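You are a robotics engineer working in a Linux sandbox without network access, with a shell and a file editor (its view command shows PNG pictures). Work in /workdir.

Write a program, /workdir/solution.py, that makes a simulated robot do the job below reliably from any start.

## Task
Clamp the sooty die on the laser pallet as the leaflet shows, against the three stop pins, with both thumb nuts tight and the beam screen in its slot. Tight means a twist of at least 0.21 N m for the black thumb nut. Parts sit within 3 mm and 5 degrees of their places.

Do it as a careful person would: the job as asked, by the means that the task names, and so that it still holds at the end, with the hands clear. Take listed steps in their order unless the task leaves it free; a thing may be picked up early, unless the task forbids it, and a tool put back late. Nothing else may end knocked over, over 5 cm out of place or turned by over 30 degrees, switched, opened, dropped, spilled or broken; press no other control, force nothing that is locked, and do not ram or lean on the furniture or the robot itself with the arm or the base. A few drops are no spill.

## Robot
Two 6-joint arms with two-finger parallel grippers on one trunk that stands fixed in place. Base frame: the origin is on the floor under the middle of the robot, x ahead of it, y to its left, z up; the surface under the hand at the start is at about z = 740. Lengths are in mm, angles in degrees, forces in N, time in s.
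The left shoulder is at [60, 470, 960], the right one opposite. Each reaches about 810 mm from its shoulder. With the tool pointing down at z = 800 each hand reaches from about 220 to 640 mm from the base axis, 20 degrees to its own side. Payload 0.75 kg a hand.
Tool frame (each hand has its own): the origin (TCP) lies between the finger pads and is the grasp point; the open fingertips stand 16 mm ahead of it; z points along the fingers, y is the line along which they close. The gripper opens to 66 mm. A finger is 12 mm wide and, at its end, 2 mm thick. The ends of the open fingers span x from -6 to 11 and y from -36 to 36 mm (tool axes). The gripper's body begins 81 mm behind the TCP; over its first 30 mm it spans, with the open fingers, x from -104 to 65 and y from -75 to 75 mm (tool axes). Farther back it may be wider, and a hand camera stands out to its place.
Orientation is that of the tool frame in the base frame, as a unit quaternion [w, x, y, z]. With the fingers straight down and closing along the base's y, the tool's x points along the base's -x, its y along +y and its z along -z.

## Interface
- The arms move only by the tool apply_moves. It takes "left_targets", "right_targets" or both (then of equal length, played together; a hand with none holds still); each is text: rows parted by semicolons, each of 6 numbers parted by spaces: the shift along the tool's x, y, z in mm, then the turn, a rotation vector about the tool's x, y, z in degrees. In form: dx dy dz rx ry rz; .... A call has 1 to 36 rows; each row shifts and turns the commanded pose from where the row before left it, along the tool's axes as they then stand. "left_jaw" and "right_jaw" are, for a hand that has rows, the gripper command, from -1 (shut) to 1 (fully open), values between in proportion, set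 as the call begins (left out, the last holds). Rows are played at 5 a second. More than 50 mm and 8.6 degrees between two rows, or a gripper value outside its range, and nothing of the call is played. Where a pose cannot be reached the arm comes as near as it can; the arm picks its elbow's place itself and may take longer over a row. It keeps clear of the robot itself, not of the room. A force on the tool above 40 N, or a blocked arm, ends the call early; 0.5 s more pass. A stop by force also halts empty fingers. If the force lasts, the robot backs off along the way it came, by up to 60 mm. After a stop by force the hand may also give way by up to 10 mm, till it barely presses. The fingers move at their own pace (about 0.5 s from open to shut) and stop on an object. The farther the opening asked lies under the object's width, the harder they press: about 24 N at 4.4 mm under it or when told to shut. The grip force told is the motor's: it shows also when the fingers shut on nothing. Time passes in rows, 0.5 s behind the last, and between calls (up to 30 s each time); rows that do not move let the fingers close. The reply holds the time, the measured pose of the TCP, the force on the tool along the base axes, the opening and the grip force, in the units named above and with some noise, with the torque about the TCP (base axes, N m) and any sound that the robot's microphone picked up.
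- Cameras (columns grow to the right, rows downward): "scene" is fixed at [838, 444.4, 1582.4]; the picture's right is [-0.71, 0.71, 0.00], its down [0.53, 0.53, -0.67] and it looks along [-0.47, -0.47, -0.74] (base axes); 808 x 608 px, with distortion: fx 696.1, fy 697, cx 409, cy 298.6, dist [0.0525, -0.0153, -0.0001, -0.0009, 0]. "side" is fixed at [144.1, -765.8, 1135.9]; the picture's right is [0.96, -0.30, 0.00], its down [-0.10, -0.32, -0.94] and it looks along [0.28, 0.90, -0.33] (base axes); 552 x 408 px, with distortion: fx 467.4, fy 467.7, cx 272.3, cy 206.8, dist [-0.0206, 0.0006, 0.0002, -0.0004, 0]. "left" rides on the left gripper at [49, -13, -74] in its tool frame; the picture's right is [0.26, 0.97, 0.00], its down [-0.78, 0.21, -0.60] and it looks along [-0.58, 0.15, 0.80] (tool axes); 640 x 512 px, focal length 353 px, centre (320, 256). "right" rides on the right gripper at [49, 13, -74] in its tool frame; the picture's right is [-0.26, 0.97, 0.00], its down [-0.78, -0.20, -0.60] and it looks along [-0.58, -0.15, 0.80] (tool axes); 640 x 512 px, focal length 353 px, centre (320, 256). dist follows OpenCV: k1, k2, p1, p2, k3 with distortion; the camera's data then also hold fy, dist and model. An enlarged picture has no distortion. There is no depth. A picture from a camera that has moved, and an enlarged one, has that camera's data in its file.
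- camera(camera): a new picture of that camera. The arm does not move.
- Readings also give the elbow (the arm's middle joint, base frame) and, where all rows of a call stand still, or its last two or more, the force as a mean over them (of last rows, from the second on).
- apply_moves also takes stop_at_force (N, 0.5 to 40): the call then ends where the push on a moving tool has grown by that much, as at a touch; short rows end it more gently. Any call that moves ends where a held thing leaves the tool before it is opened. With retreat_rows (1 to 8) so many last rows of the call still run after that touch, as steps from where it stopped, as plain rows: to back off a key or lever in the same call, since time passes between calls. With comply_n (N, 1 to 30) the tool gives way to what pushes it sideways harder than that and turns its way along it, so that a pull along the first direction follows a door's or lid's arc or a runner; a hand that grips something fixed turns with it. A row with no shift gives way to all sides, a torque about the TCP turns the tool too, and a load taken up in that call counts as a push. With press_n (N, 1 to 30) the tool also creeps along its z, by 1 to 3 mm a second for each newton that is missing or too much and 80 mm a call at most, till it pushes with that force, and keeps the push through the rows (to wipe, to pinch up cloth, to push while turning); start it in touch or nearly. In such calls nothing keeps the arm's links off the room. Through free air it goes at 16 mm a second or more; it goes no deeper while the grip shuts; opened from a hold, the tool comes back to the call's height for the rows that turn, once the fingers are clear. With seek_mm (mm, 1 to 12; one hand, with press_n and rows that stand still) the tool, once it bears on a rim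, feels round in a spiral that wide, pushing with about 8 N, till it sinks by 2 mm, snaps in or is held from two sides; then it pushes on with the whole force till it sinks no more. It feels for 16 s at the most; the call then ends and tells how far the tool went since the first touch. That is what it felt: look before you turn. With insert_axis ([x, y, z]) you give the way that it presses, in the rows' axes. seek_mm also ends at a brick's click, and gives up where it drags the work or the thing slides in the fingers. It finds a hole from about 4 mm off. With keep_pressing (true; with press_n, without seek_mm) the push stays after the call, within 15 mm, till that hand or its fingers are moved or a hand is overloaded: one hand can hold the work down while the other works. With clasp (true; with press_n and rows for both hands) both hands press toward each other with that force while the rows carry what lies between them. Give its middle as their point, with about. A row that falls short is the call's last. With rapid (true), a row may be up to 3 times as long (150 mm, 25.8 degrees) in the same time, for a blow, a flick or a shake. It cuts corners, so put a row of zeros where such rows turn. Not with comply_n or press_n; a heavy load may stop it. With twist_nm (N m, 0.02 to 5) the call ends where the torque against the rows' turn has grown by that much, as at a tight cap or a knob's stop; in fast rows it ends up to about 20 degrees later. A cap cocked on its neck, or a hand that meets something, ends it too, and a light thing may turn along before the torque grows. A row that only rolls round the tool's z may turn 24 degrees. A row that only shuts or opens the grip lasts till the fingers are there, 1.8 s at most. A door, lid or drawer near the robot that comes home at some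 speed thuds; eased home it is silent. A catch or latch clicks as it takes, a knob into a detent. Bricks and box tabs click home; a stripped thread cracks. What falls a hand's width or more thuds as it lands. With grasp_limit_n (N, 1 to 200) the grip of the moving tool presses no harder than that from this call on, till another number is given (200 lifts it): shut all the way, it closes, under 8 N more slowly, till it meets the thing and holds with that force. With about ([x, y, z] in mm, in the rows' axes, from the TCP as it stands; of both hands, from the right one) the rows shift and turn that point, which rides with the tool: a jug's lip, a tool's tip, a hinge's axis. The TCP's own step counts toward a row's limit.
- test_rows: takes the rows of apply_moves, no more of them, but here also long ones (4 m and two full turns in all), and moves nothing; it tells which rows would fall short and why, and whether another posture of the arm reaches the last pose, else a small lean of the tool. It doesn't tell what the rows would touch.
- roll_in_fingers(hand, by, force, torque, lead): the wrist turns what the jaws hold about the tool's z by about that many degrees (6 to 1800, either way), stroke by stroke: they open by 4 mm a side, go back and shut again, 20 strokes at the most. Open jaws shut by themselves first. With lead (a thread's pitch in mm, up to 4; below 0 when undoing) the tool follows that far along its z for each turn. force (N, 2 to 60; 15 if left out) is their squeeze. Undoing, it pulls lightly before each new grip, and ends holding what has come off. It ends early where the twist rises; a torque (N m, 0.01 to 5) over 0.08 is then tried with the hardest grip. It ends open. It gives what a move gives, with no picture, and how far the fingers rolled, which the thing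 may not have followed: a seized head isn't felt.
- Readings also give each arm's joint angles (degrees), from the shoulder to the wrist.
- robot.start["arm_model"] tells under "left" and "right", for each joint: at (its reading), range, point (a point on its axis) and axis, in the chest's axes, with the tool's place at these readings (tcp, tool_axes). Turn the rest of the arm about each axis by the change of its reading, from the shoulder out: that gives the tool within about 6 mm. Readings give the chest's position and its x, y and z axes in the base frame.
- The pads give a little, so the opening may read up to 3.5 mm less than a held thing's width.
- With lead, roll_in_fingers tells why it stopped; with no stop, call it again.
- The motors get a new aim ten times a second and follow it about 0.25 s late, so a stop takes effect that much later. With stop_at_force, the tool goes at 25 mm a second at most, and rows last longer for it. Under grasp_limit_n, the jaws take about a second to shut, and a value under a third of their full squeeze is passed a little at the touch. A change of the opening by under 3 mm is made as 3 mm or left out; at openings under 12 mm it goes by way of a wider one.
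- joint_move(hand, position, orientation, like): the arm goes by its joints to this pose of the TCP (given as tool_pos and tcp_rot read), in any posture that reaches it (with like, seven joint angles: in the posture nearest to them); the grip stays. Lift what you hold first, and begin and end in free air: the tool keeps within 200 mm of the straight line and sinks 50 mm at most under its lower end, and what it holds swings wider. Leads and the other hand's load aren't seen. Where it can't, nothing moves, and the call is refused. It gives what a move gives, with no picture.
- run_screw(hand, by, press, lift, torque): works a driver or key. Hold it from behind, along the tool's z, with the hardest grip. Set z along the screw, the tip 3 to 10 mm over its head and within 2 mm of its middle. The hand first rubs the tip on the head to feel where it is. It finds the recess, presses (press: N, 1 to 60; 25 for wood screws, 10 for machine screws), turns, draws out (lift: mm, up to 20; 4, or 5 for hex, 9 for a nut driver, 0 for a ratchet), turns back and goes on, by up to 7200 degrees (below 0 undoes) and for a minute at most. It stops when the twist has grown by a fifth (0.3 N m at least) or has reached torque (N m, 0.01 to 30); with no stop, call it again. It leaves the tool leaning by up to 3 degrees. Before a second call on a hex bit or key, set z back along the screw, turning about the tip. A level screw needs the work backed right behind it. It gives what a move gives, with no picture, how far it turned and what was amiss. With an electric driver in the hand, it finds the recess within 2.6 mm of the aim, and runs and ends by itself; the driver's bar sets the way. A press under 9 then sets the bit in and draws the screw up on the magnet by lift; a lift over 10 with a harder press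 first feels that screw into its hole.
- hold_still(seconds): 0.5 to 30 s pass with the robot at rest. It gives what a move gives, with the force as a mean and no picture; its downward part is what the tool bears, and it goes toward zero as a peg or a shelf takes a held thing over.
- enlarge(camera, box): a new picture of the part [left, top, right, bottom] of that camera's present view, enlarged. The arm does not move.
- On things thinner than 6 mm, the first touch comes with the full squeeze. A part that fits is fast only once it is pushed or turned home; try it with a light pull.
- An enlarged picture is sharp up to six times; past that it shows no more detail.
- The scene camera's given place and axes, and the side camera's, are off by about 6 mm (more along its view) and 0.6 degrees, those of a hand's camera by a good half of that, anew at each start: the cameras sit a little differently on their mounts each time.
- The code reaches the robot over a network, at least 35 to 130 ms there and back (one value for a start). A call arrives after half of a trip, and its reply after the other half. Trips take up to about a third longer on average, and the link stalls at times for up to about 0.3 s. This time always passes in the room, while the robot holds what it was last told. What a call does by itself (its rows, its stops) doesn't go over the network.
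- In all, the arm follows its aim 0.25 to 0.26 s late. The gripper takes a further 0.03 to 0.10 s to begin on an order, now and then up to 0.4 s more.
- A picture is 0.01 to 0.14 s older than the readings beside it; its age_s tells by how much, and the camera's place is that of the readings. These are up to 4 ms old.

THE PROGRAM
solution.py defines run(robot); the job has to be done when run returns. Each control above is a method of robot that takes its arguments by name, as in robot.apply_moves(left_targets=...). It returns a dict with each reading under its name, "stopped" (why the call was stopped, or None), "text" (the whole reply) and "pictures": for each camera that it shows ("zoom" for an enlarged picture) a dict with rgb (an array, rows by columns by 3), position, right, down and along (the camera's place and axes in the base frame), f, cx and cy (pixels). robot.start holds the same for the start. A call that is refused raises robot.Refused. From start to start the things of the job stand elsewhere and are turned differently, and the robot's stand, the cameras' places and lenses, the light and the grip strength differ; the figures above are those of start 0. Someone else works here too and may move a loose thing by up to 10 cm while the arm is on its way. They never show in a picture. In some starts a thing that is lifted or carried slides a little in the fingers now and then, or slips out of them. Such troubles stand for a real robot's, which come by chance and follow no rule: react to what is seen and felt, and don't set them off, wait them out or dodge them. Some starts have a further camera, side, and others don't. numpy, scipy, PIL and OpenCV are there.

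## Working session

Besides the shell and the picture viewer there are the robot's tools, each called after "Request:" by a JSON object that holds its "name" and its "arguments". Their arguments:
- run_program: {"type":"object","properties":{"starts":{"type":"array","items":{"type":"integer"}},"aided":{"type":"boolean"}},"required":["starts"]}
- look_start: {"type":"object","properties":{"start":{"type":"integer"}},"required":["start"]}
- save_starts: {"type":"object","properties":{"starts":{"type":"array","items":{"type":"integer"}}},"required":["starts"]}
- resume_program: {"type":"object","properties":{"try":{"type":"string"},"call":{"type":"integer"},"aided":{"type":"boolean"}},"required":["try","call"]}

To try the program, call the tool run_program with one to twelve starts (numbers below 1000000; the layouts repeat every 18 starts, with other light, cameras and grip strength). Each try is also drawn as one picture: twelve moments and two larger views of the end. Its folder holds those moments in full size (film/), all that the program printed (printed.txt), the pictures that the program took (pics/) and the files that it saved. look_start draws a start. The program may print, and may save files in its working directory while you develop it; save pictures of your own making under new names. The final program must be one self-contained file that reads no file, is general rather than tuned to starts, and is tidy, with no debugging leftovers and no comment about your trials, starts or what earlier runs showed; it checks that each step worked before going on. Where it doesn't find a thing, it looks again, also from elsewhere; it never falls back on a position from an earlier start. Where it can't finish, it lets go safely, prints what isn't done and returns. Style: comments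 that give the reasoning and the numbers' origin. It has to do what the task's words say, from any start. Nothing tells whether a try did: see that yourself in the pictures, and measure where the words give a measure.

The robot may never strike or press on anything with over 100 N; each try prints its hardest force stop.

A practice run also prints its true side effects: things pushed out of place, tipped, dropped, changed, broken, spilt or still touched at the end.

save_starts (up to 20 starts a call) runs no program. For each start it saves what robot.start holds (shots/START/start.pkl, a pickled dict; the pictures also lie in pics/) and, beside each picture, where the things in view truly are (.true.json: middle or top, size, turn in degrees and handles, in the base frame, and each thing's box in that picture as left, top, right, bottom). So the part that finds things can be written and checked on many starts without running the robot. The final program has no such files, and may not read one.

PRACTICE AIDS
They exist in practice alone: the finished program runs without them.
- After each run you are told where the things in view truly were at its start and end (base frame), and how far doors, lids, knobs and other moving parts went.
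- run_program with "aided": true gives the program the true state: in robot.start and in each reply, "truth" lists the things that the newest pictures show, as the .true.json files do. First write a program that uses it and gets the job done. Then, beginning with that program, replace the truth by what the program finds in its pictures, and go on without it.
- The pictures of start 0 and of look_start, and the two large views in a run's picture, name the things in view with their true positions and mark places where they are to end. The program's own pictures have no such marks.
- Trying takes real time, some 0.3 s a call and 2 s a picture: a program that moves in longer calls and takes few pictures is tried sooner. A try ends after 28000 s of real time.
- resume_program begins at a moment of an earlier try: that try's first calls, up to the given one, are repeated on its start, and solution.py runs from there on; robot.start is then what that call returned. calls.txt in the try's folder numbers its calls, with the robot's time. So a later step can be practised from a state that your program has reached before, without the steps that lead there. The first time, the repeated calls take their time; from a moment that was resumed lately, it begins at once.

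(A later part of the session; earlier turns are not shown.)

View /workdir/pics/scenes0.png

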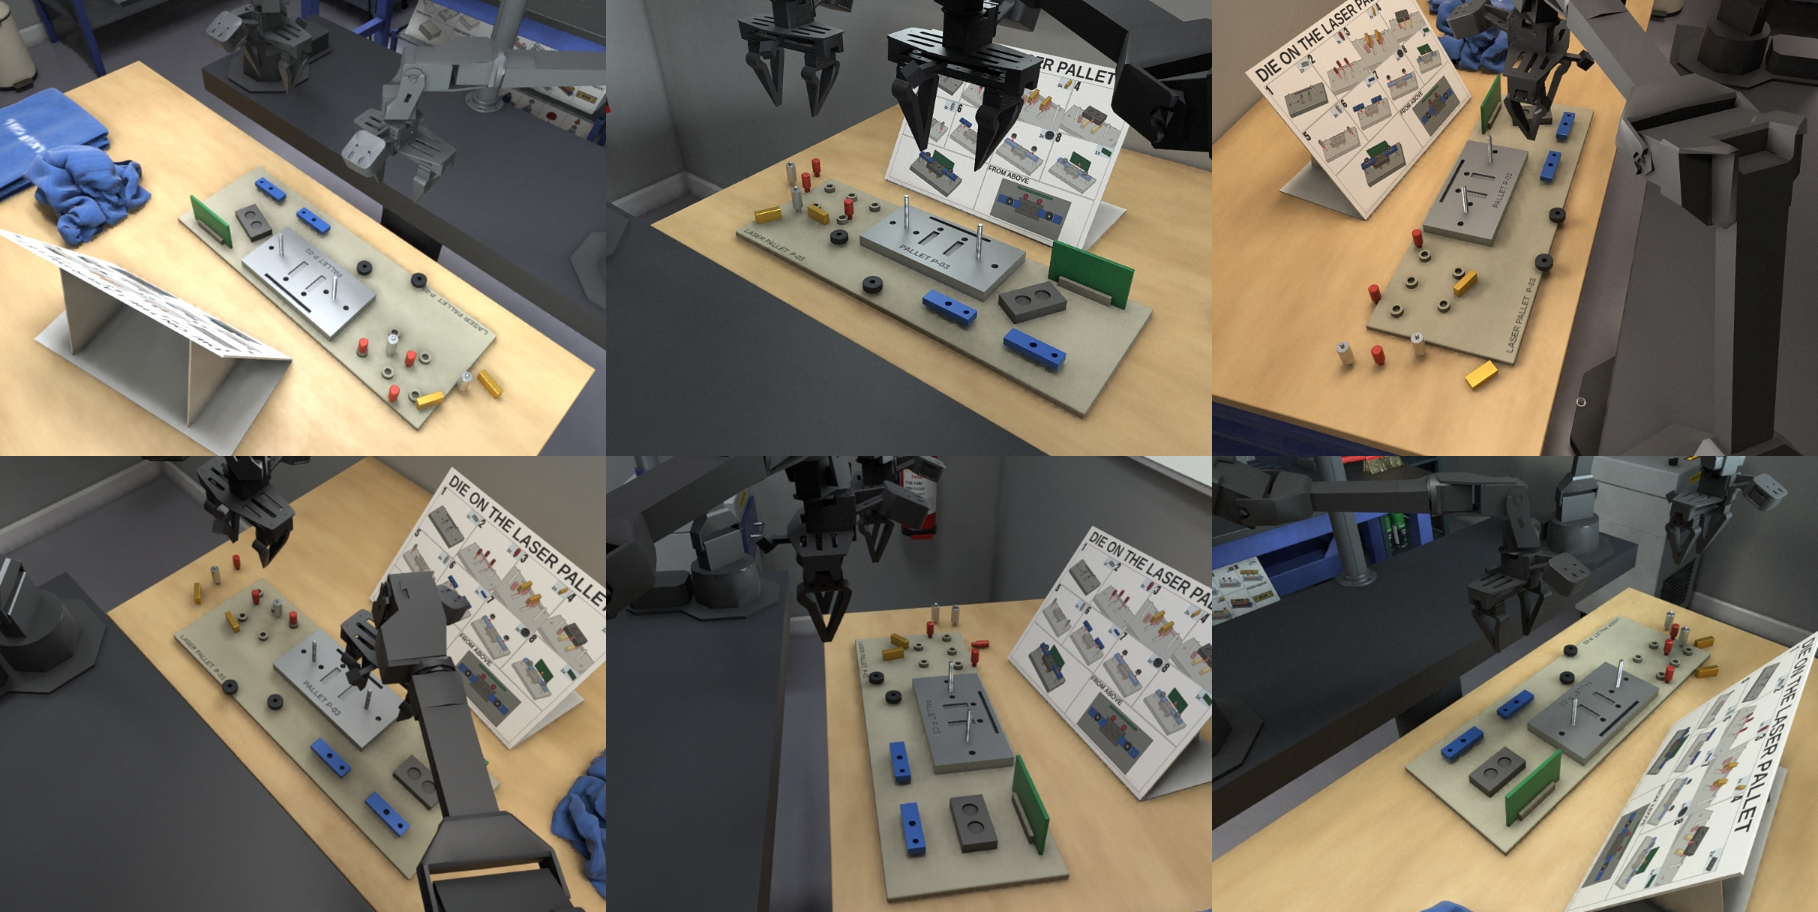

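View /workdir/pics/scenes1.png

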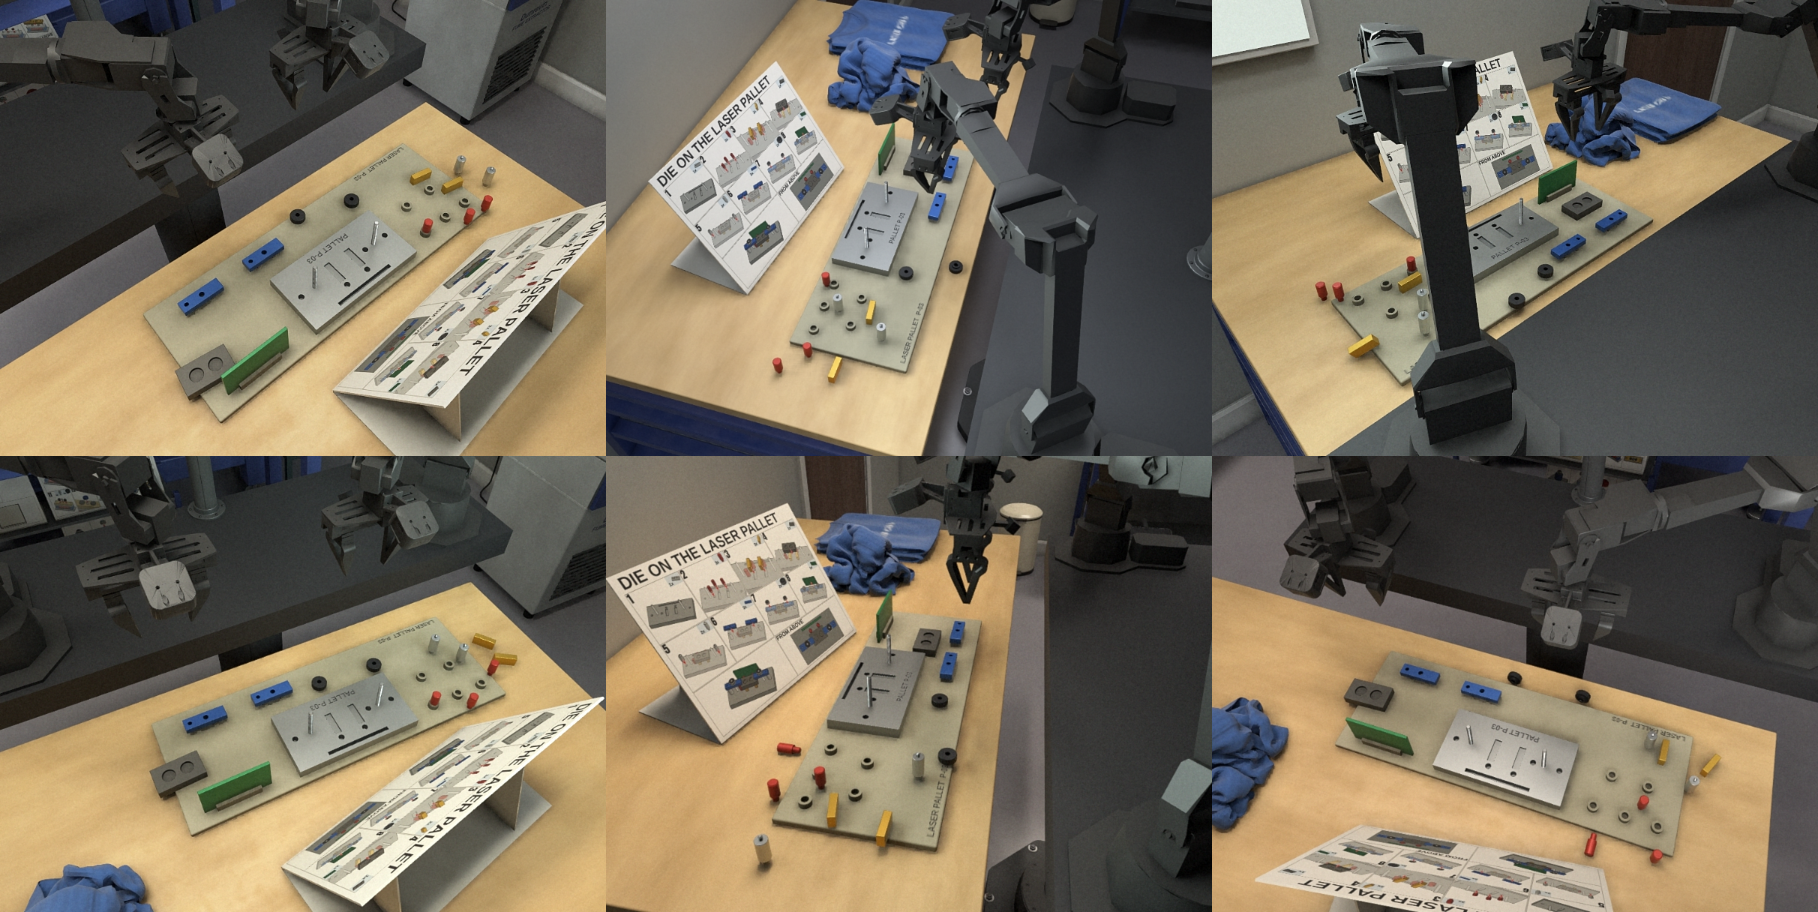

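View /workdir/pics/scenes2.png

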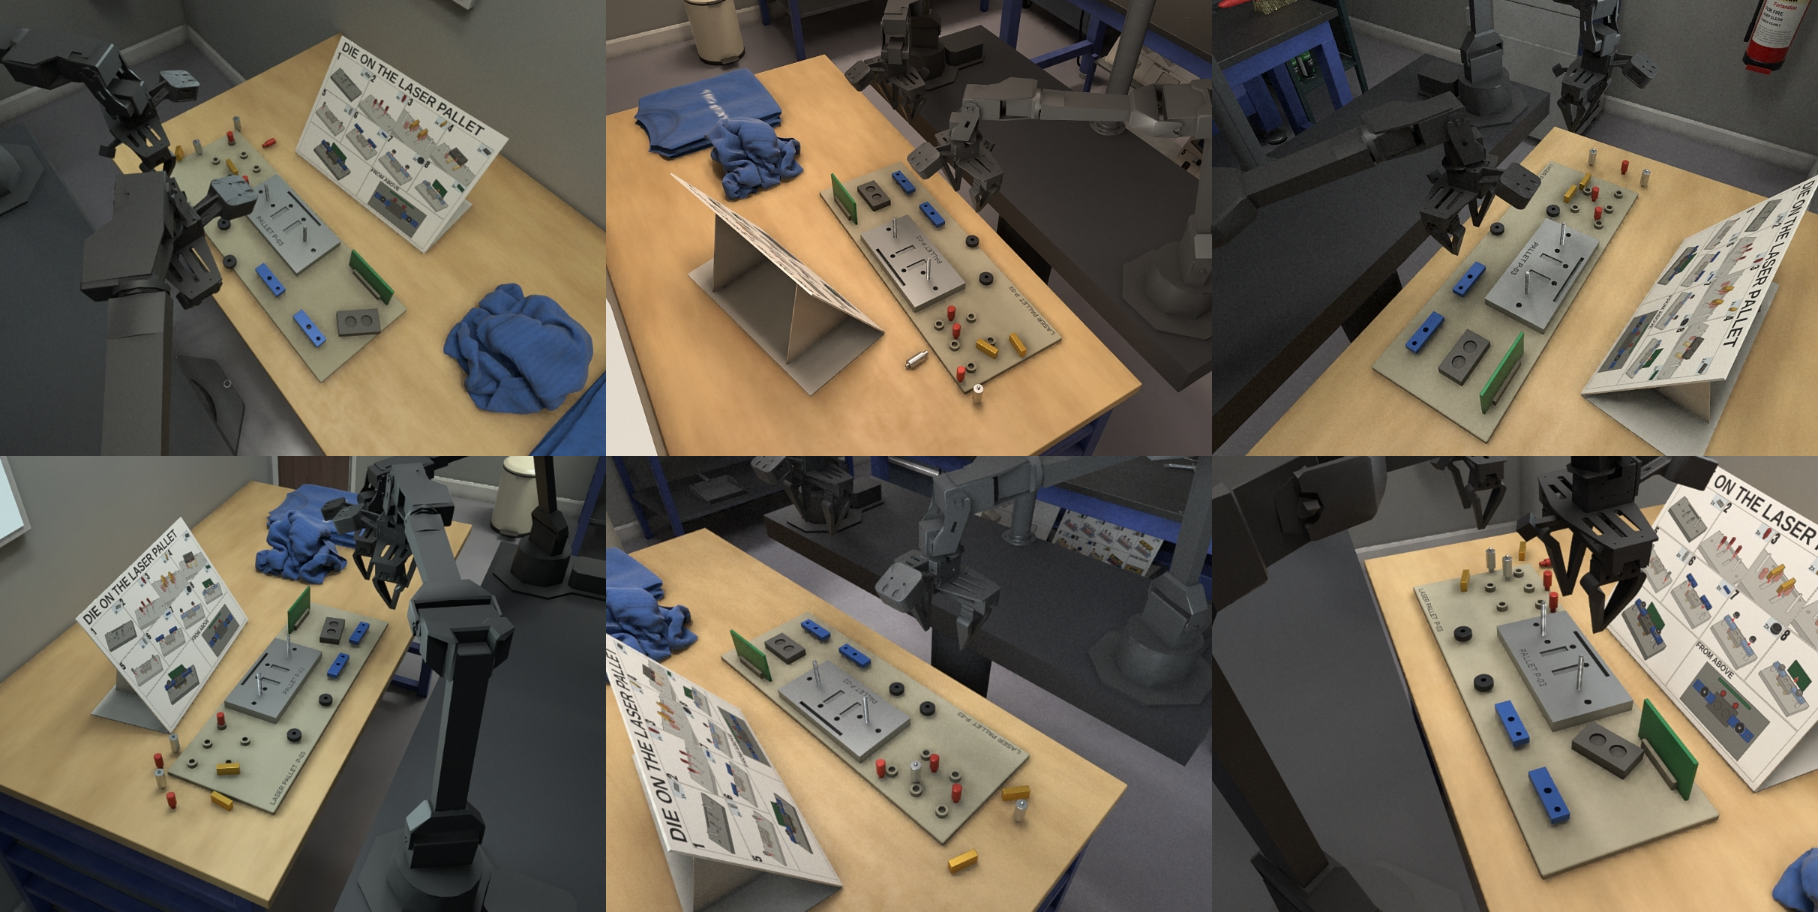

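```bash
cd /workdir; python3 -c "
import pickle,json,numpy as np
for s in range(18):
    d=pickle.load(open(f'shots/{s}/start.pkl','rb'))
    T={}
    for c in d['pictures']:
        for t in json.load(open(f'shots/{s}/pics/000_{c}.true.json'))['things']:
            if 'size' in t: T[(t['name'],tuple(t['centre']))]=t
    P=[t for t in T.values() if t['name']=='laser pallet'][0]['centre']
    out=[]
    for k in sorted(T):
        t=T[k]
        if t['name'] in('laser pallet','cream kit board'): continue
        c=np.array(t['centre'])-[P[0],P[1],0]
        n=t['name'].split()[-1]
        out.append(f\"{n}({c[0]:.0f},{c[1]:.0f},{t['foot_top_z'][0]-700:.0f}\"+(f\",y{t['yaw']:.0f}\" if n in('bar','die','leaflet','clamp','screen') or t['tilt'] else '')+(f\",T{t['tilt']}\" if t['tilt'] else '')+')')
    print(s,P[:2],' '.join(out))
"
```

```text
0 [424.0, 30.0] screen(48,-228,52,y-90) nut(-150,153,52) nut(-99,60,52) post(-34,329,40) post(3,207,52) bar(-69,359,40,y165) bar(30,307,52,y-117) die(-25,-184,52,y73) pin(0,244,52) pin(38,173,52) pin(67,262,52) clamp(-114,-228,60,y-90) clamp(-114,-95,60,y-90)
1 [474.0, 80.0] screen(48,-228,52,y-90) nut(-137,28,52) nut(-75,154,52) post(-51,277,52) post(23,372,40) leaflet(236,28,40,y-92) bar(-102,298,52,y-118) bar(-48,229,52,y175) die(-28,-180,52,y149) pin(-13,188,52) pin(9,316,52) pin(78,360,40) clamp(-114,-228,60,y-90) clamp(-114,-95,60,y-90)
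2 [474.0, -20.0] screen(48,-228,52,y-90) nut(-158,135,52) nut(-155,24,52) post(-21,336,40) post(73,377,40) bar(-119,347,40,y9,T90) bar(-48,212,52,y158) die(-35,-249,52,y20) pin(29,365,40) pin(57,153,52) pin(81,269,40) clamp(-114,-228,60,y-90) clamp(-114,-95,60,y-90)
3 [424.0, 80.0] screen(48,-228,52,y-90) nut(-153,138,52) nut(-111,56,52) post(-3,378,40) post(30,211,52) leaflet(270,-100,40,y-99) bar(-56,376,40,y142) bar(-54,257,52,y-13) die(-30,-228,52,y-90) pin(18,268,52) pin(38,173,52) pin(57,383,40) clamp(-114,-228,60,y-90) clamp(-114,-95,60,y-90)
4 [474.0, 80.0] screen(48,-228,52,y-90) nut(-128,148,52) nut(-103,81,52) post(31,383,40) post(74,366,40) bar(-86,228,52,y-80) bar(-66,276,52,y38) die(-30,-228,52,y-90) pin(4,300,52) pin(72,173,52) pin(107,263,37,y-93,T90) clamp(-114,-228,60,y-90) clamp(-114,-95,60,y-90)
5 [424.0, 80.0] screen(48,-228,52,y-90) nut(-147,114,52) nut(-95,36,52) post(-46,351,40) post(16,297,52) leaflet(248,-111,40,y-81) bar(45,347,40,y-26) bar(97,255,40,y145) die(-30,-228,52,y-90) pin(-12,311,52) pin(7,249,52) pin(55,168,52) clamp(-114,-228,60,y-90) clamp(-114,-95,60,y-90)
6 [474.0, 80.0] screen(48,-228,52,y-90) nut(-144,10,52) nut(-106,116,52) post(-29,346,40) post(29,366,40) leaflet(229,57,40,y-86) bar(-61,266,52,y-11) bar(-4,296,52,y-11) die(1,-293,52,y82) pin(38,173,52) pin(72,251,52) pin(73,301,52) clamp(-114,-228,60,y-90) clamp(-114,-95,60,y-90)
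7 [474.0, 30.0] screen(48,-228,52,y-90) nut(-193,50,40,y73,T180) nut(-98,107,52) post(-95,268,52) post(7,228,52) bar(-58,221,52,y-173) bar(-31,352,40,y180) die(-30,-228,52,y-90) pin(30,333,40) pin(52,177,52) pin(70,378,40) clamp(-114,-228,60,y-90) clamp(-114,-95,60,y-90)
8 [424.0, 130.0] screen(48,-228,52,y-90) nut(-154,80,52) nut(-132,-13,52) post(-105,239,52) post(-59,211,52) leaflet(236,-103,40,y-88) bar(-64,329,39,y162,T27) bar(10,195,52,y3) die(-30,-228,52,y-90) pin(38,173,52) pin(62,306,52) pin(97,323,40) clamp(-114,-228,60,y-90) clamp(-114,-95,60,y-90)
9 [424.0, 30.0] screen(48,-228,52,y-90) nut(-99,-1,52) nut(-92,119,52) post(-75,248,52) post(-30,284,52) leaflet(235,13,40,y-79) bar(-53,367,40,y-55) bar(5,373,40,y145) die(-32,-304,52,y-88) pin(24,319,52) pin(38,173,52) pin(71,233,52) clamp(-114,-228,60,y-90) clamp(-114,-95,60,y-90)
10 [474.0, 80.0] screen(48,-228,52,y-90) nut(-149,155,52) nut(-114,15,52) post(-111,203,52) post(57,379,40) bar(-86,312,52,y0) bar(-8,296,52,y-167) die(-56,-180,52,y90) pin(26,251,52) pin(88,277,40) pin(108,177,37,y-91,T90) clamp(-114,-228,60,y-90) clamp(-114,-95,60,y-90)
11 [474.0, 30.0] screen(48,-228,52,y-90) nut(-176,98,34,y-95,T90) nut(-173,-46,34,y-93,T90) post(-109,241,52) post(-53,327,40) bar(-110,357,40,y64) bar(-102,270,52,y-90) die(-39,-304,52,y92) pin(11,252,52) pin(89,291,40) pin(100,187,38,y-90,T90) clamp(-114,-228,60,y-90) clamp(-114,-95,60,y-90)
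12 [524.0, 30.0] screen(48,-228,52,y-90) nut(-157,-4,52) nut(-114,85,52) post(-46,304,52) post(81,320,40) bar(-88,334,39,y-27,T22) bar(-10,209,52,y174) die(-28,-279,52,y146) pin(-12,145,52) pin(38,285,52) pin(115,229,38,y86,T90) clamp(-114,-228,60,y-90) clamp(-114,-95,60,y-90)
13 [424.0, 80.0] screen(48,-228,52,y-90) nut(-149,21,52) nut(-112,126,52) post(63,341,40) post(114,213,38,y96,T90) leaflet(282,-53,40,y-75) bar(-66,293,52,y-5) bar(-10,270,52,y21) die(-30,-228,52,y-90) pin(8,171,52) pin(23,212,52) pin(69,295,52) clamp(-114,-228,60,y-90) clamp(-114,-95,60,y-90)
14 [424.0, 130.0] screen(48,-228,52,y-90) nut(-142,46,52) nut(-65,156,52) post(-67,366,40) post(72,358,40) leaflet(282,20,40,y-96) bar(-56,223,52,y-179) bar(-45,279,52,y3) die(-30,-228,52,y-90) pin(-4,241,52) pin(14,378,40) pin(28,186,52) clamp(-114,-228,60,y-90) clamp(-114,-95,60,y-90)
15 [524.0, 80.0] screen(48,-228,52,y-90) nut(-131,17,52) nut(-114,139,52) post(65,349,40) post(92,263,40) bar(-59,336,40,y82) bar(-37,273,52,y118) die(-48,-216,52,y102) pin(21,379,40) pin(38,173,52) pin(97,311,40) clamp(-114,-228,60,y-90) clamp(-114,-95,60,y-90)
16 [474.0, 80.0] screen(48,-228,52,y-90) nut(-109,120,52) nut(-107,39,52) post(-41,376,40) post(24,215,52) leaflet(269,33,40,y-102) bar(-74,348,40,y-128,T180) bar(76,359,40,y-112) die(-30,-228,52,y-90) pin(-14,222,52) pin(6,287,52) pin(55,165,52) clamp(-114,-228,60,y-90) clamp(-114,-95,60,y-90)
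17 [424.0, -70.0] screen(48,-228,52,y-90) nut(-123,4,52) nut(-117,133,52) post(-7,314,52) post(13,277,52) leaflet(227,-87,40,y-88) bar(-67,287,52,y156) bar(78,370,40,y-25) die(-10,-183,52,y119) pin(52,149,52) pin(69,217,52) pin(111,314,37,y-89,T90) clamp(-114,-228,60,y-90) clamp(-114,-95,60,y-90)
```

```bash
cd /workdir; cat > solution.py <<'EOF'
import numpy as np, cv2
def save(n, p): cv2.imwrite(n, np.asarray(p['rgb'])[:, :, ::-1])
def run(robot):
    print(robot.start.keys())
    r = robot.enlarge(camera='scene', box=[0, 50, 400, 400])
    print(r['text']); print({k:(v if k!='rgb' else v.shape) for k,v in r['pictures']['zoom'].items()})
    for i,b in enumerate([[20,170,150,290],[110,130,240,250],[200,70,330,190],[40,250,170,350],[130,190,260,290],[200,140,330,240],[130,260,260,370],[210,190,350,300]]):
        r = robot.enlarge(camera='scene', box=b)
    for b in [[200,360,420,540],[280,230,450,390],[390,200,520,320]]:
        r = robot.enlarge(camera='scene', box=b)
    r = robot.camera(camera='left')
    print(r['text'])
    print(r.keys())
    print(robot.start.get('truth'))
EOF
```

```text
(no output)
```

Request:
{"name": "run_program", "arguments": {"starts": [10], "aided": true}}

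```text
start 10: the program ran to its end; ended at 2 s after 13 calls; force stops 0; side effects: none; picture: runs/002_start10/film.png
truly, at the start (base frame, mm): stop pin middle [562.0, 357.0, 759.0], turned 13.0 degrees; stop pin middle [500.0, 331.0, 771.0], turned -147.0 degrees; stop pin middle [582.0, 257.0, 748.0], turned -91.0 degrees; sooty die middle [418.0, -100.0, 761.0], turned 90.0 degrees; rest bar middle [466.0, 376.0, 762.0], turned -167.0 degrees; heel post middle [531.0, 459.0, 767.0], turned -46.0 degrees; strap clamp middle [360.0, -15.0, 766.0], turned -90.0 degrees; rest bar middle [388.0, 392.0, 762.0], turned 0.0 degrees; heel post middle [363.0, 283.0, 779.0], turned -157.0 degrees; strap clamp middle [360.0, -148.0, 766.0], turned -90.0 degrees; beam screen middle [522.0, -148.0, 787.0], turned -90.0 degrees; black thumb nut middle [325.0, 235.0, 759.0], turned 109.0 degrees; black thumb nut middle [360.0, 95.0, 759.0], turned -90.0 degrees; cream kit board middle [432.0, 80.0, 754.0], turned -90.0 degrees; laser pallet middle [474.0, 80.0, 794.0], turned -90.0 degrees
truly, at the end (base frame, mm): stop pin middle [562.0, 357.0, 759.0], turned 13.0 degrees; stop pin middle [500.0, 331.0, 771.0], turned -147.0 degrees; stop pin middle [582.0, 257.0, 748.0], turned -91.0 degrees; sooty die middle [418.0, -100.0, 761.0], turned 90.0 degrees; rest bar middle [466.0, 376.0, 762.0], turned -167.0 degrees; heel post middle [531.0, 459.0, 767.0], turned -46.0 degrees; strap clamp middle [360.0, -15.0, 766.0], turned -90.0 degrees; rest bar middle [388.0, 392.0, 762.0], turned 0.0 degrees; heel post middle [363.0, 283.0, 779.0], turned -157.0 degrees; strap clamp middle [360.0, -148.0, 766.0], turned -90.0 degrees; beam screen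 middle [522.0, -148.0, 787.0], turned -90.0 degrees; black thumb nut middle [325.0, 235.0, 759.0], turned 109.0 degrees; black thumb nut middle [360.0, 95.0, 759.0], turned -90.0 degrees; cream kit board middle [432.0, 80.0, 754.0], turned -90.0 degrees; laser pallet middle [474.0, 80.0, 794.0], turned -90.0 degrees
s', 'arm_model'])
1.75 times; it has an f, cx and cy of its own
{'position': array([ 260.5,  843.9, 1338.8]), 'right': array([-0.9813, -0.1925,  0.    ]), 'down': array([-0.1099,  0.5603, -0.821 ]), 'along': array([ 0.158 , -0.8056, -0.571 ]), 'f': 1222.3, 'cx': 715.6, 'cy': 431.9, 'age_s': 0.098, 'rgb': (609, 808, 3)}
taken
dict_keys(['stopped', 'text', 'taken', 'truth', 'pictures'])
[{'name': 'stop pin', 'centre': [562.0, 357.0, 759.0], 'size': [16.0, 16.0, 38.0], 'yaw': 13.0, 'tilt': 0, 'foot_top_z': [740.0, 778.0]}, {'name': 'stop pin', 'centre': [500.0, 331.0, 771.0], 'size': [16.0, 16.0, 38.0], 'yaw': -147.0, 'tilt': 0, 'foot_top_z': [752.0, 790.0]}, {'name': 'stop pin', 'centre': [582.0, 257.0, 748.0], 'size': [16.0, 16.0, 38.0], 'yaw': -91.0, 'tilt': 90, 'foot_top_z': [737.0, 759.0]}, {'name': 'sooty die', 'centre': [418.0, -100.0, 761.0], 'size': [84.0, 48.0, 18.0], 'yaw': 90.0, 'tilt': 0, 'foot_top_z': [752.0, 770.0]}, {'name': 'rest bar', 'centre': [466.0, 376.0, 762.0], 'size': [12.0, 44.0, 21.0], 'yaw': -167.0, 'tilt': 0, 'foot_top_z': [752.0, 773.0]}, {'name': 'heel post', 'centre': [531.0, 459.0, 767.0], 'size': [18.0, 18.0, 53.0], 'yaw': -46.0, 'tilt': 0, 'foot_top_z': [740.0, 793.0]}, {'name': 'strap clamp', 'centre': [360.0, -15.0, 766.0], 'size': [78.0, 24.0, 12.0], 'yaw': -90.0, 'tilt': 0, 'foot_top_z': [760.0, 772.0]}, {'name': 'rest bar', 'centre': [388.0, 392.0, 762.0], 'size': [12.0, 44.0, 21.0], 'yaw': 0.0, 'tilt': 0, 'foot_top_z': [752.0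, 773.0]}, {'name': 'heel post', 'centre': [363.0, 283.0, 779.0], 'size': [18.0, 18.0, 53.0], 'yaw': -157.0, 'tilt': 0, 'foot_top_z': [752.0, 805.0]}, {'name': 'strap clamp', 'centre': [360.0, -148.0, 766.0], 'size': [78.0, 24.0, 12.0], 'yaw': -90.0, 'tilt': 0, 'foot_top_z': [760.0, 772.0]}, {'name': 'beam screen', 'centre': [522.0, -148.0, 787.0], 'size': [120.0, 6.0, 70.0], 'yaw': -90.0, 'tilt': 0, 'foot_top_z': [752.0, 822.0]}, {'name': 'black thumb nut', 'centre': [325.0, 235.0, 759.0], 'size': [29.0, 29.0, 15.0], 'yaw': 109.0, 'tilt': 0, 'foot_top_z': [752.0, 767.0]}, {'name': 'black thumb nut', 'centre': [360.0, 95.0, 759.0], 'size': [29.0, 29.0, 15.0], 'yaw': -90.0, 'tilt': 0, 'foot_top_z': [752.0, 767.0]}, {'name': 'cream kit board', 'centre': [432.0, 80.0, 754.0], 'size': [640.0, 235.0, 28.0], 'yaw': -90.0, 'tilt': 0, 'foot_top_z': [740.0, 768.0]}, {'name': 'laser pallet', 'centre': [474.0, 80.0, 794.0], 'size': [240.0, 125.0, 83.0], 'yaw': -90.0, 'tilt': 0, 'foot_top_z': [752.0, 835.0]}]
```

```bash
cd /workdir; ls runs/002_start10 runs/002_start10/pics; cat runs/002_start10/calls.txt; python3 -c "
import cv2,glob,numpy as np
f=sorted(glob.glob('runs/002_start10/pics/*zoom*.png'))
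print(f)
ims=[cv2.resize(cv2.imread(x),(600,520)) for x in f[1:9]+f[:1]]
cv2.imwrite('pics/m.png',np.vstack([np.hstack(ims[i*3:i*3+3]) for i in range(3)]))
"
```

```text
runs/002_start10:
calls.txt
film
film.png
pics
printed.txt
solution.py

runs/002_start10/pics:
000_left.json
000_left.png
000_right.json
000_right.png
000_scene.json
000_scene.png
000_side.json
000_side.png
001_zoom.json
001_zoom.png
002_zoom.json
002_zoom.png
003_zoom.json
003_zoom.png
004_zoom.json
004_zoom.png
005_zoom.json
005_zoom.png
006_zoom.json
006_zoom.png
007_zoom.json
007_zoom.png
008_zoom.json
008_zoom.png
009_zoom.json
009_zoom.png
010_zoom.json
010_zoom.png
011_zoom.json
011_zoom.png
012_zoom.json
012_zoom.png
013_left.json
013_left.png
1 0.2 s enlarge
2 0.4 s enlarge
3 0.5 s enlarge
4 0.7 s enlarge
5 0.8 s enlarge
6 1.0 s enlarge
7 1.2 s enlarge
8 1.3 s enlarge
9 1.5 s enlarge
10 1.7 s enlarge
11 1.9 s enlarge
12 2.1 s enlarge
13 2.2 s camera
['runs/002_start10/pics/001_zoom.png', 'runs/002_start10/pics/002_zoom.png', 'runs/002_start10/pics/003_zoom.png', 'runs/002_start10/pics/004_zoom.png', 'runs/002_start10/pics/005_zoom.png', 'runs/002_start10/pics/006_zoom.png', 'runs/002_start10/pics/007_zoom.png', 'runs/002_start10/pics/008_zoom.png', 'runs/002_start10/pics/009_zoom.png', 'runs/002_start10/pics/010_zoom.png', 'runs/002_start10/pics/011_zoom.png', 'runs/002_start10/pics/012_zoom.png']
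```

View /workdir/pics/m.png

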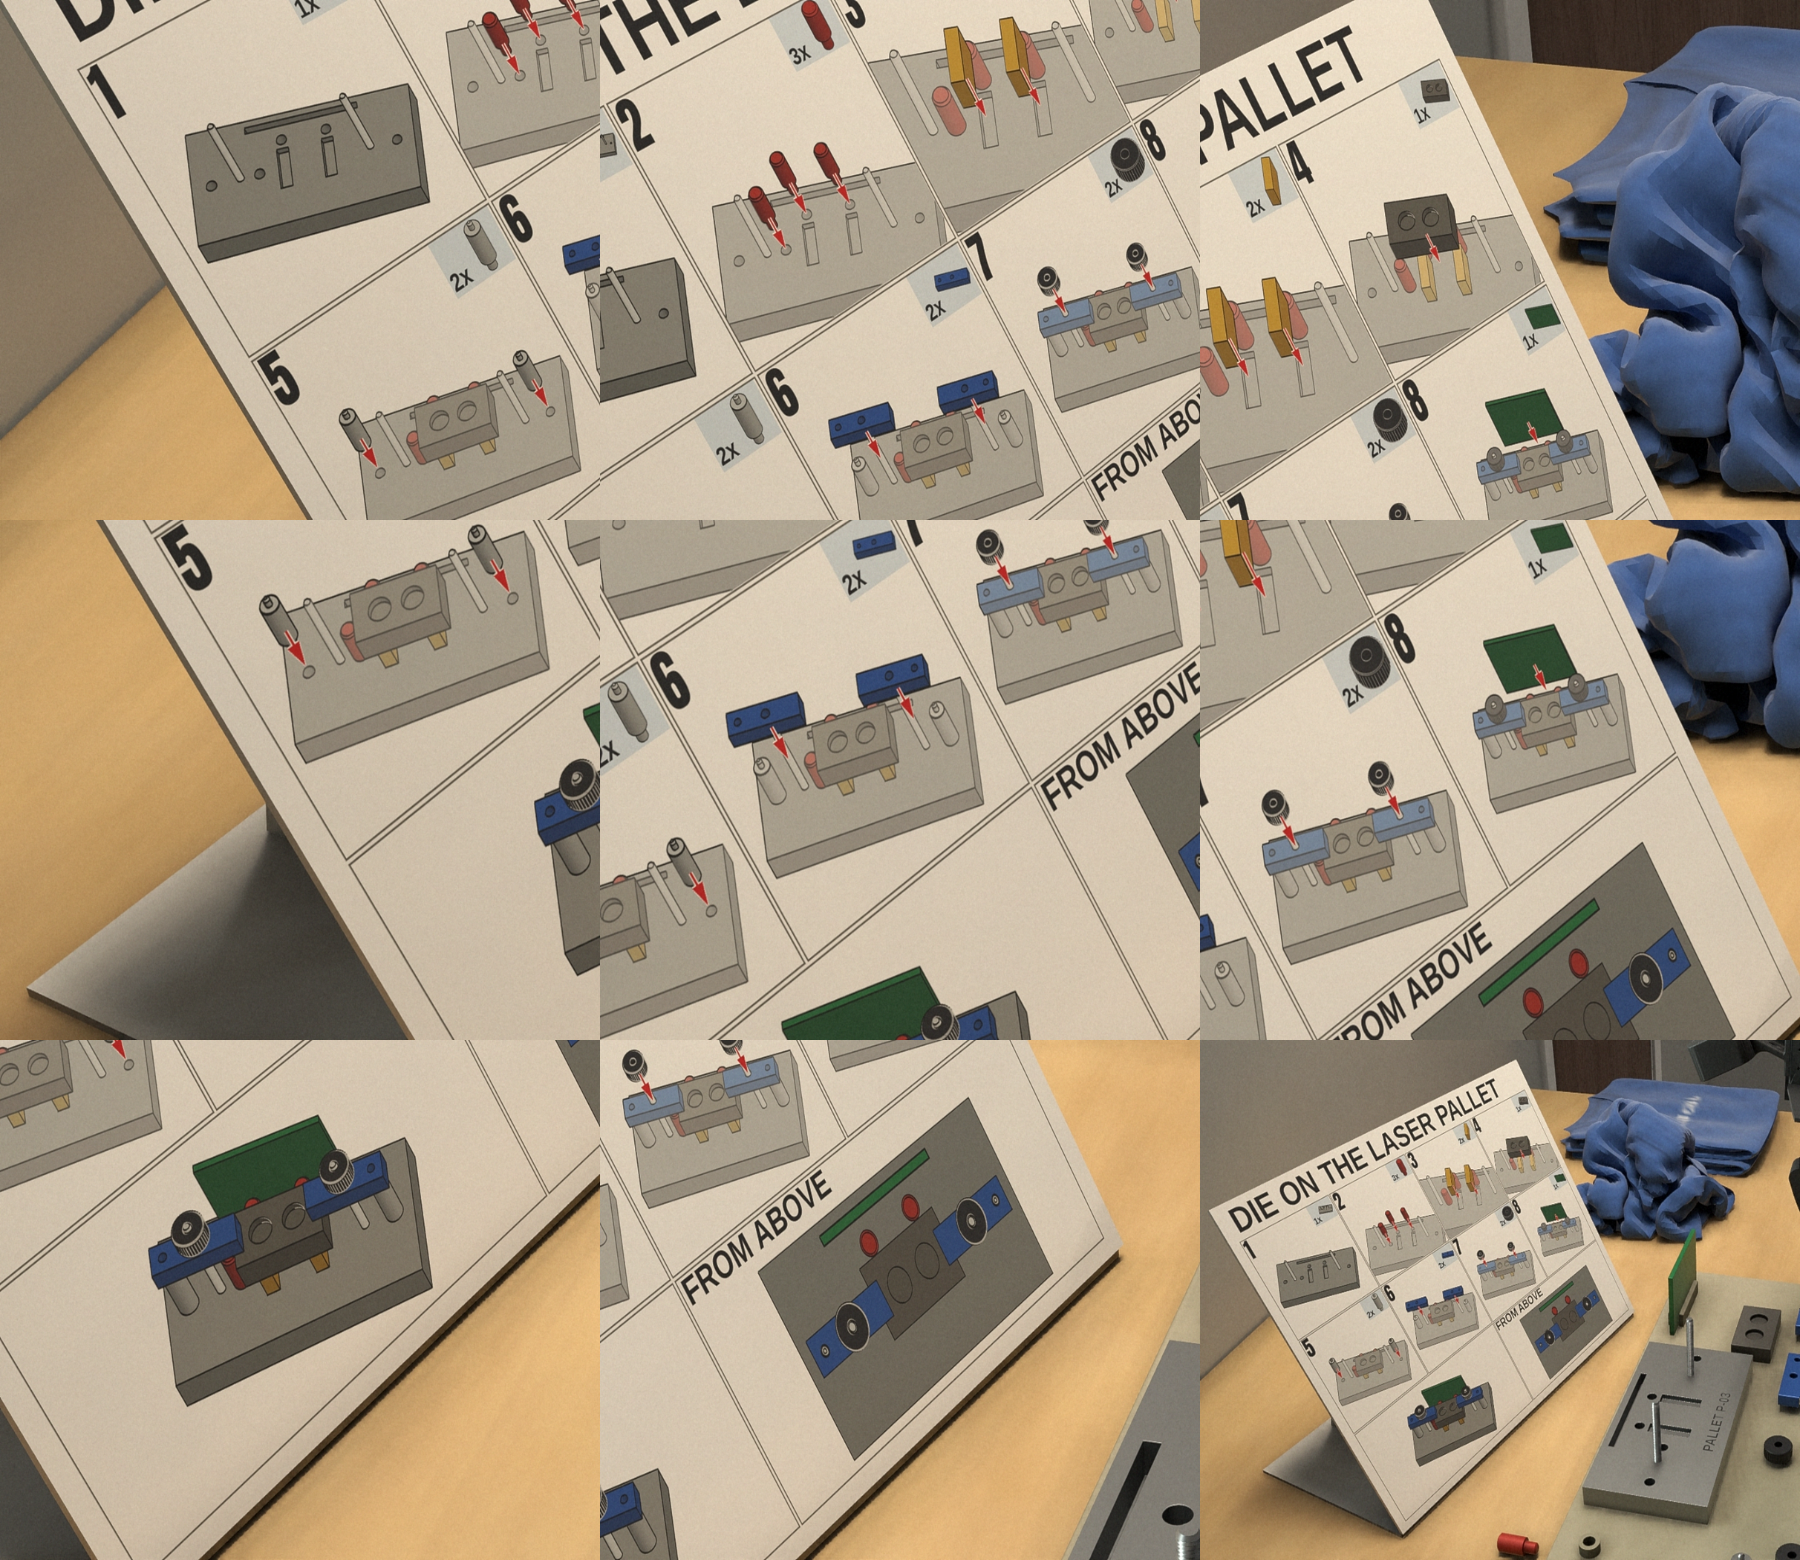

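View /workdir/runs/002_start10/pics/010_zoom.png

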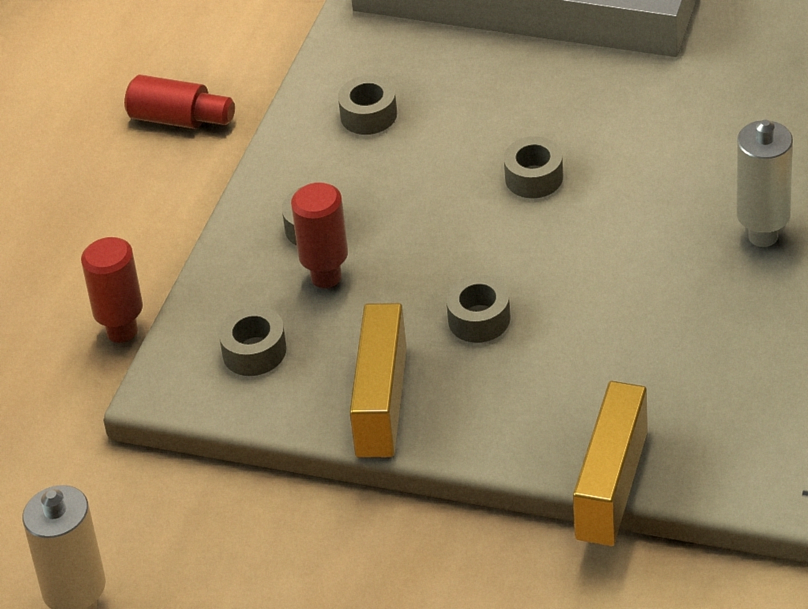

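View /workdir/runs/002_start10/pics/011_zoom.png

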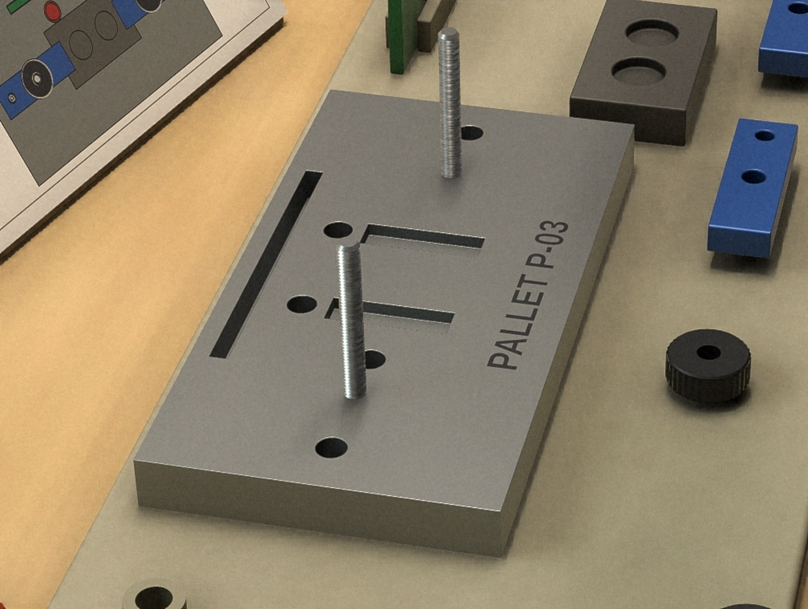

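View /workdir/runs/002_start10/film.png

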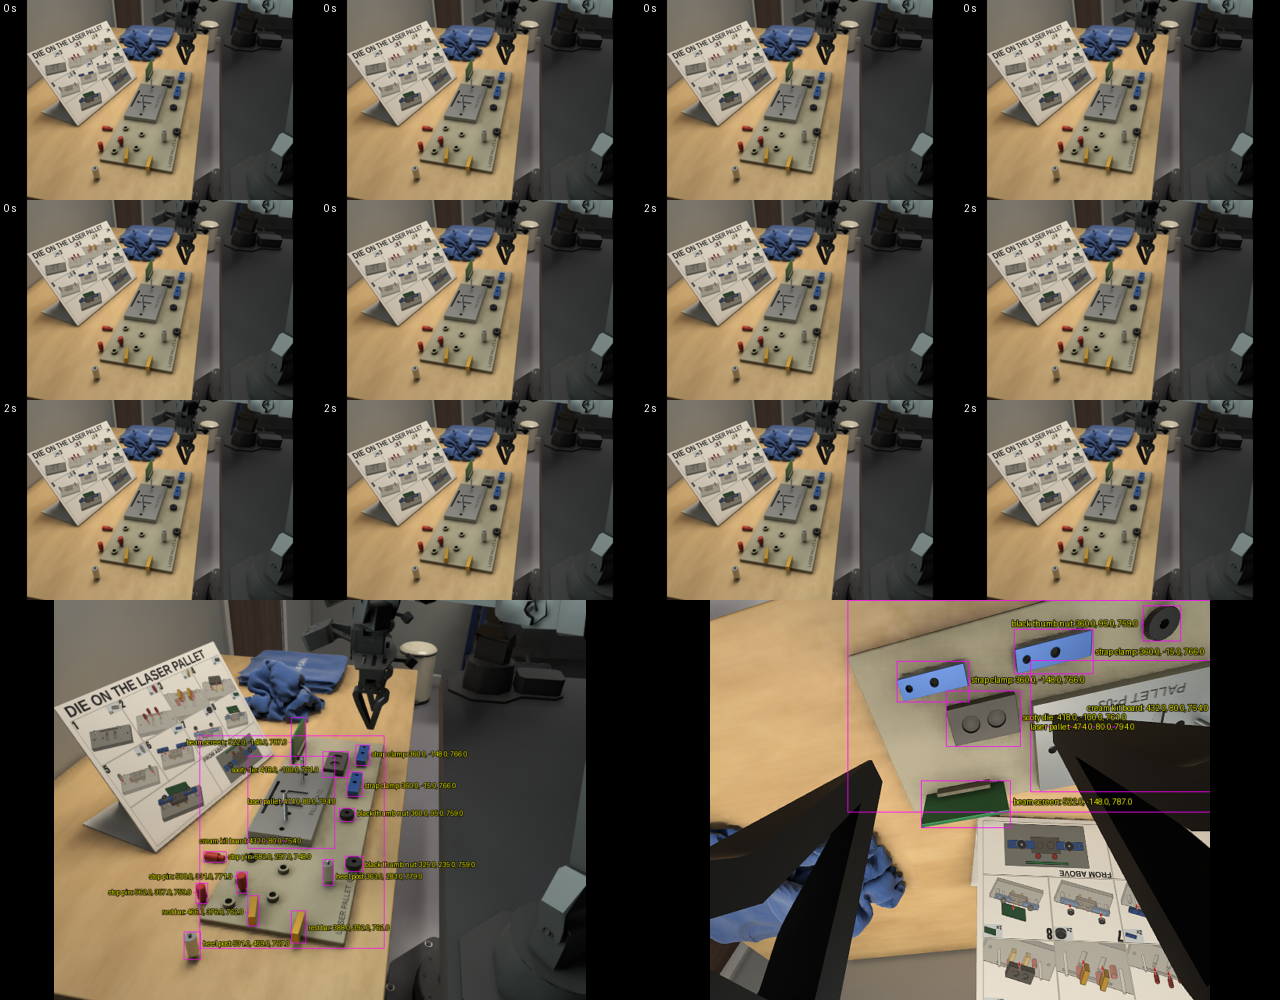

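```bash
cd /workdir; pip list 2>/dev/null | head -40; which gcc g++ cc; cat > solution.py <<'EOF'
import numpy as np, cv2, time, pickle
from scipy.spatial.transform import Rotation as Rot
def q2R(q): return Rot.from_quat([q[1],q[2],q[3],q[0]]).as_matrix()
def run(robot):
    t0=time.time()
    def show(tag,r):
        R=q2R(r['left_tcp_rot'])
        print(tag, 'wall %.1f'%(time.time()-t0), 't',r['t'], r['left_tool_pos'], np.round(Rot.from_matrix(R@np.diag([-1,1,-1])).as_rotvec(degrees=True),2), r['left_wrist_force'], r['left_joint angles'], r['stopped'], list(r.get('pictures',{})))
    show('start',robot.start)
    for i in range(3):
        r=robot.apply_moves(left_targets='0 0 0 0 0 0'); show('zero',r)
    print(r['text']); print(r.keys())
    r=robot.apply_moves(left_targets='-20 -20 25 0 0 0;'*3+'-20 -20 25 0 0 0'); show('move',r)
    r=robot.apply_moves(left_targets='0 0 0 0 0 0'); show('zero',r)
    r=robot.hold_still(seconds=1); show('hold',r)
    for ax in range(3):
        for s in [1,1,1,1,1,1,-1,-1,-1,-1,-1,-1]:
            v=[0]*6; v[ax]=s
            r=robot.apply_moves(left_targets=' '.join(map(str,v))); show(f'ax{ax} {s}',r)
    print(robot.test_rows(left_targets='-100 -200 100 0 0 0')['text'])
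    print(robot.test_rows(left_targets='0 0 100 0 0 0; 0 0 0 0 0 170')['text'])
EOF
```

```text
which: no gcc in (/usr/local/sbin:/usr/local/bin:/usr/sbin:/usr/bin:/sbin:/bin)
which: no g++ in (/usr/local/sbin:/usr/local/bin:/usr/sbin:/usr/bin:/sbin:/bin)
which: no cc in (/usr/local/sbin:/usr/local/bin:/usr/sbin:/usr/bin:/sbin:/bin)
```

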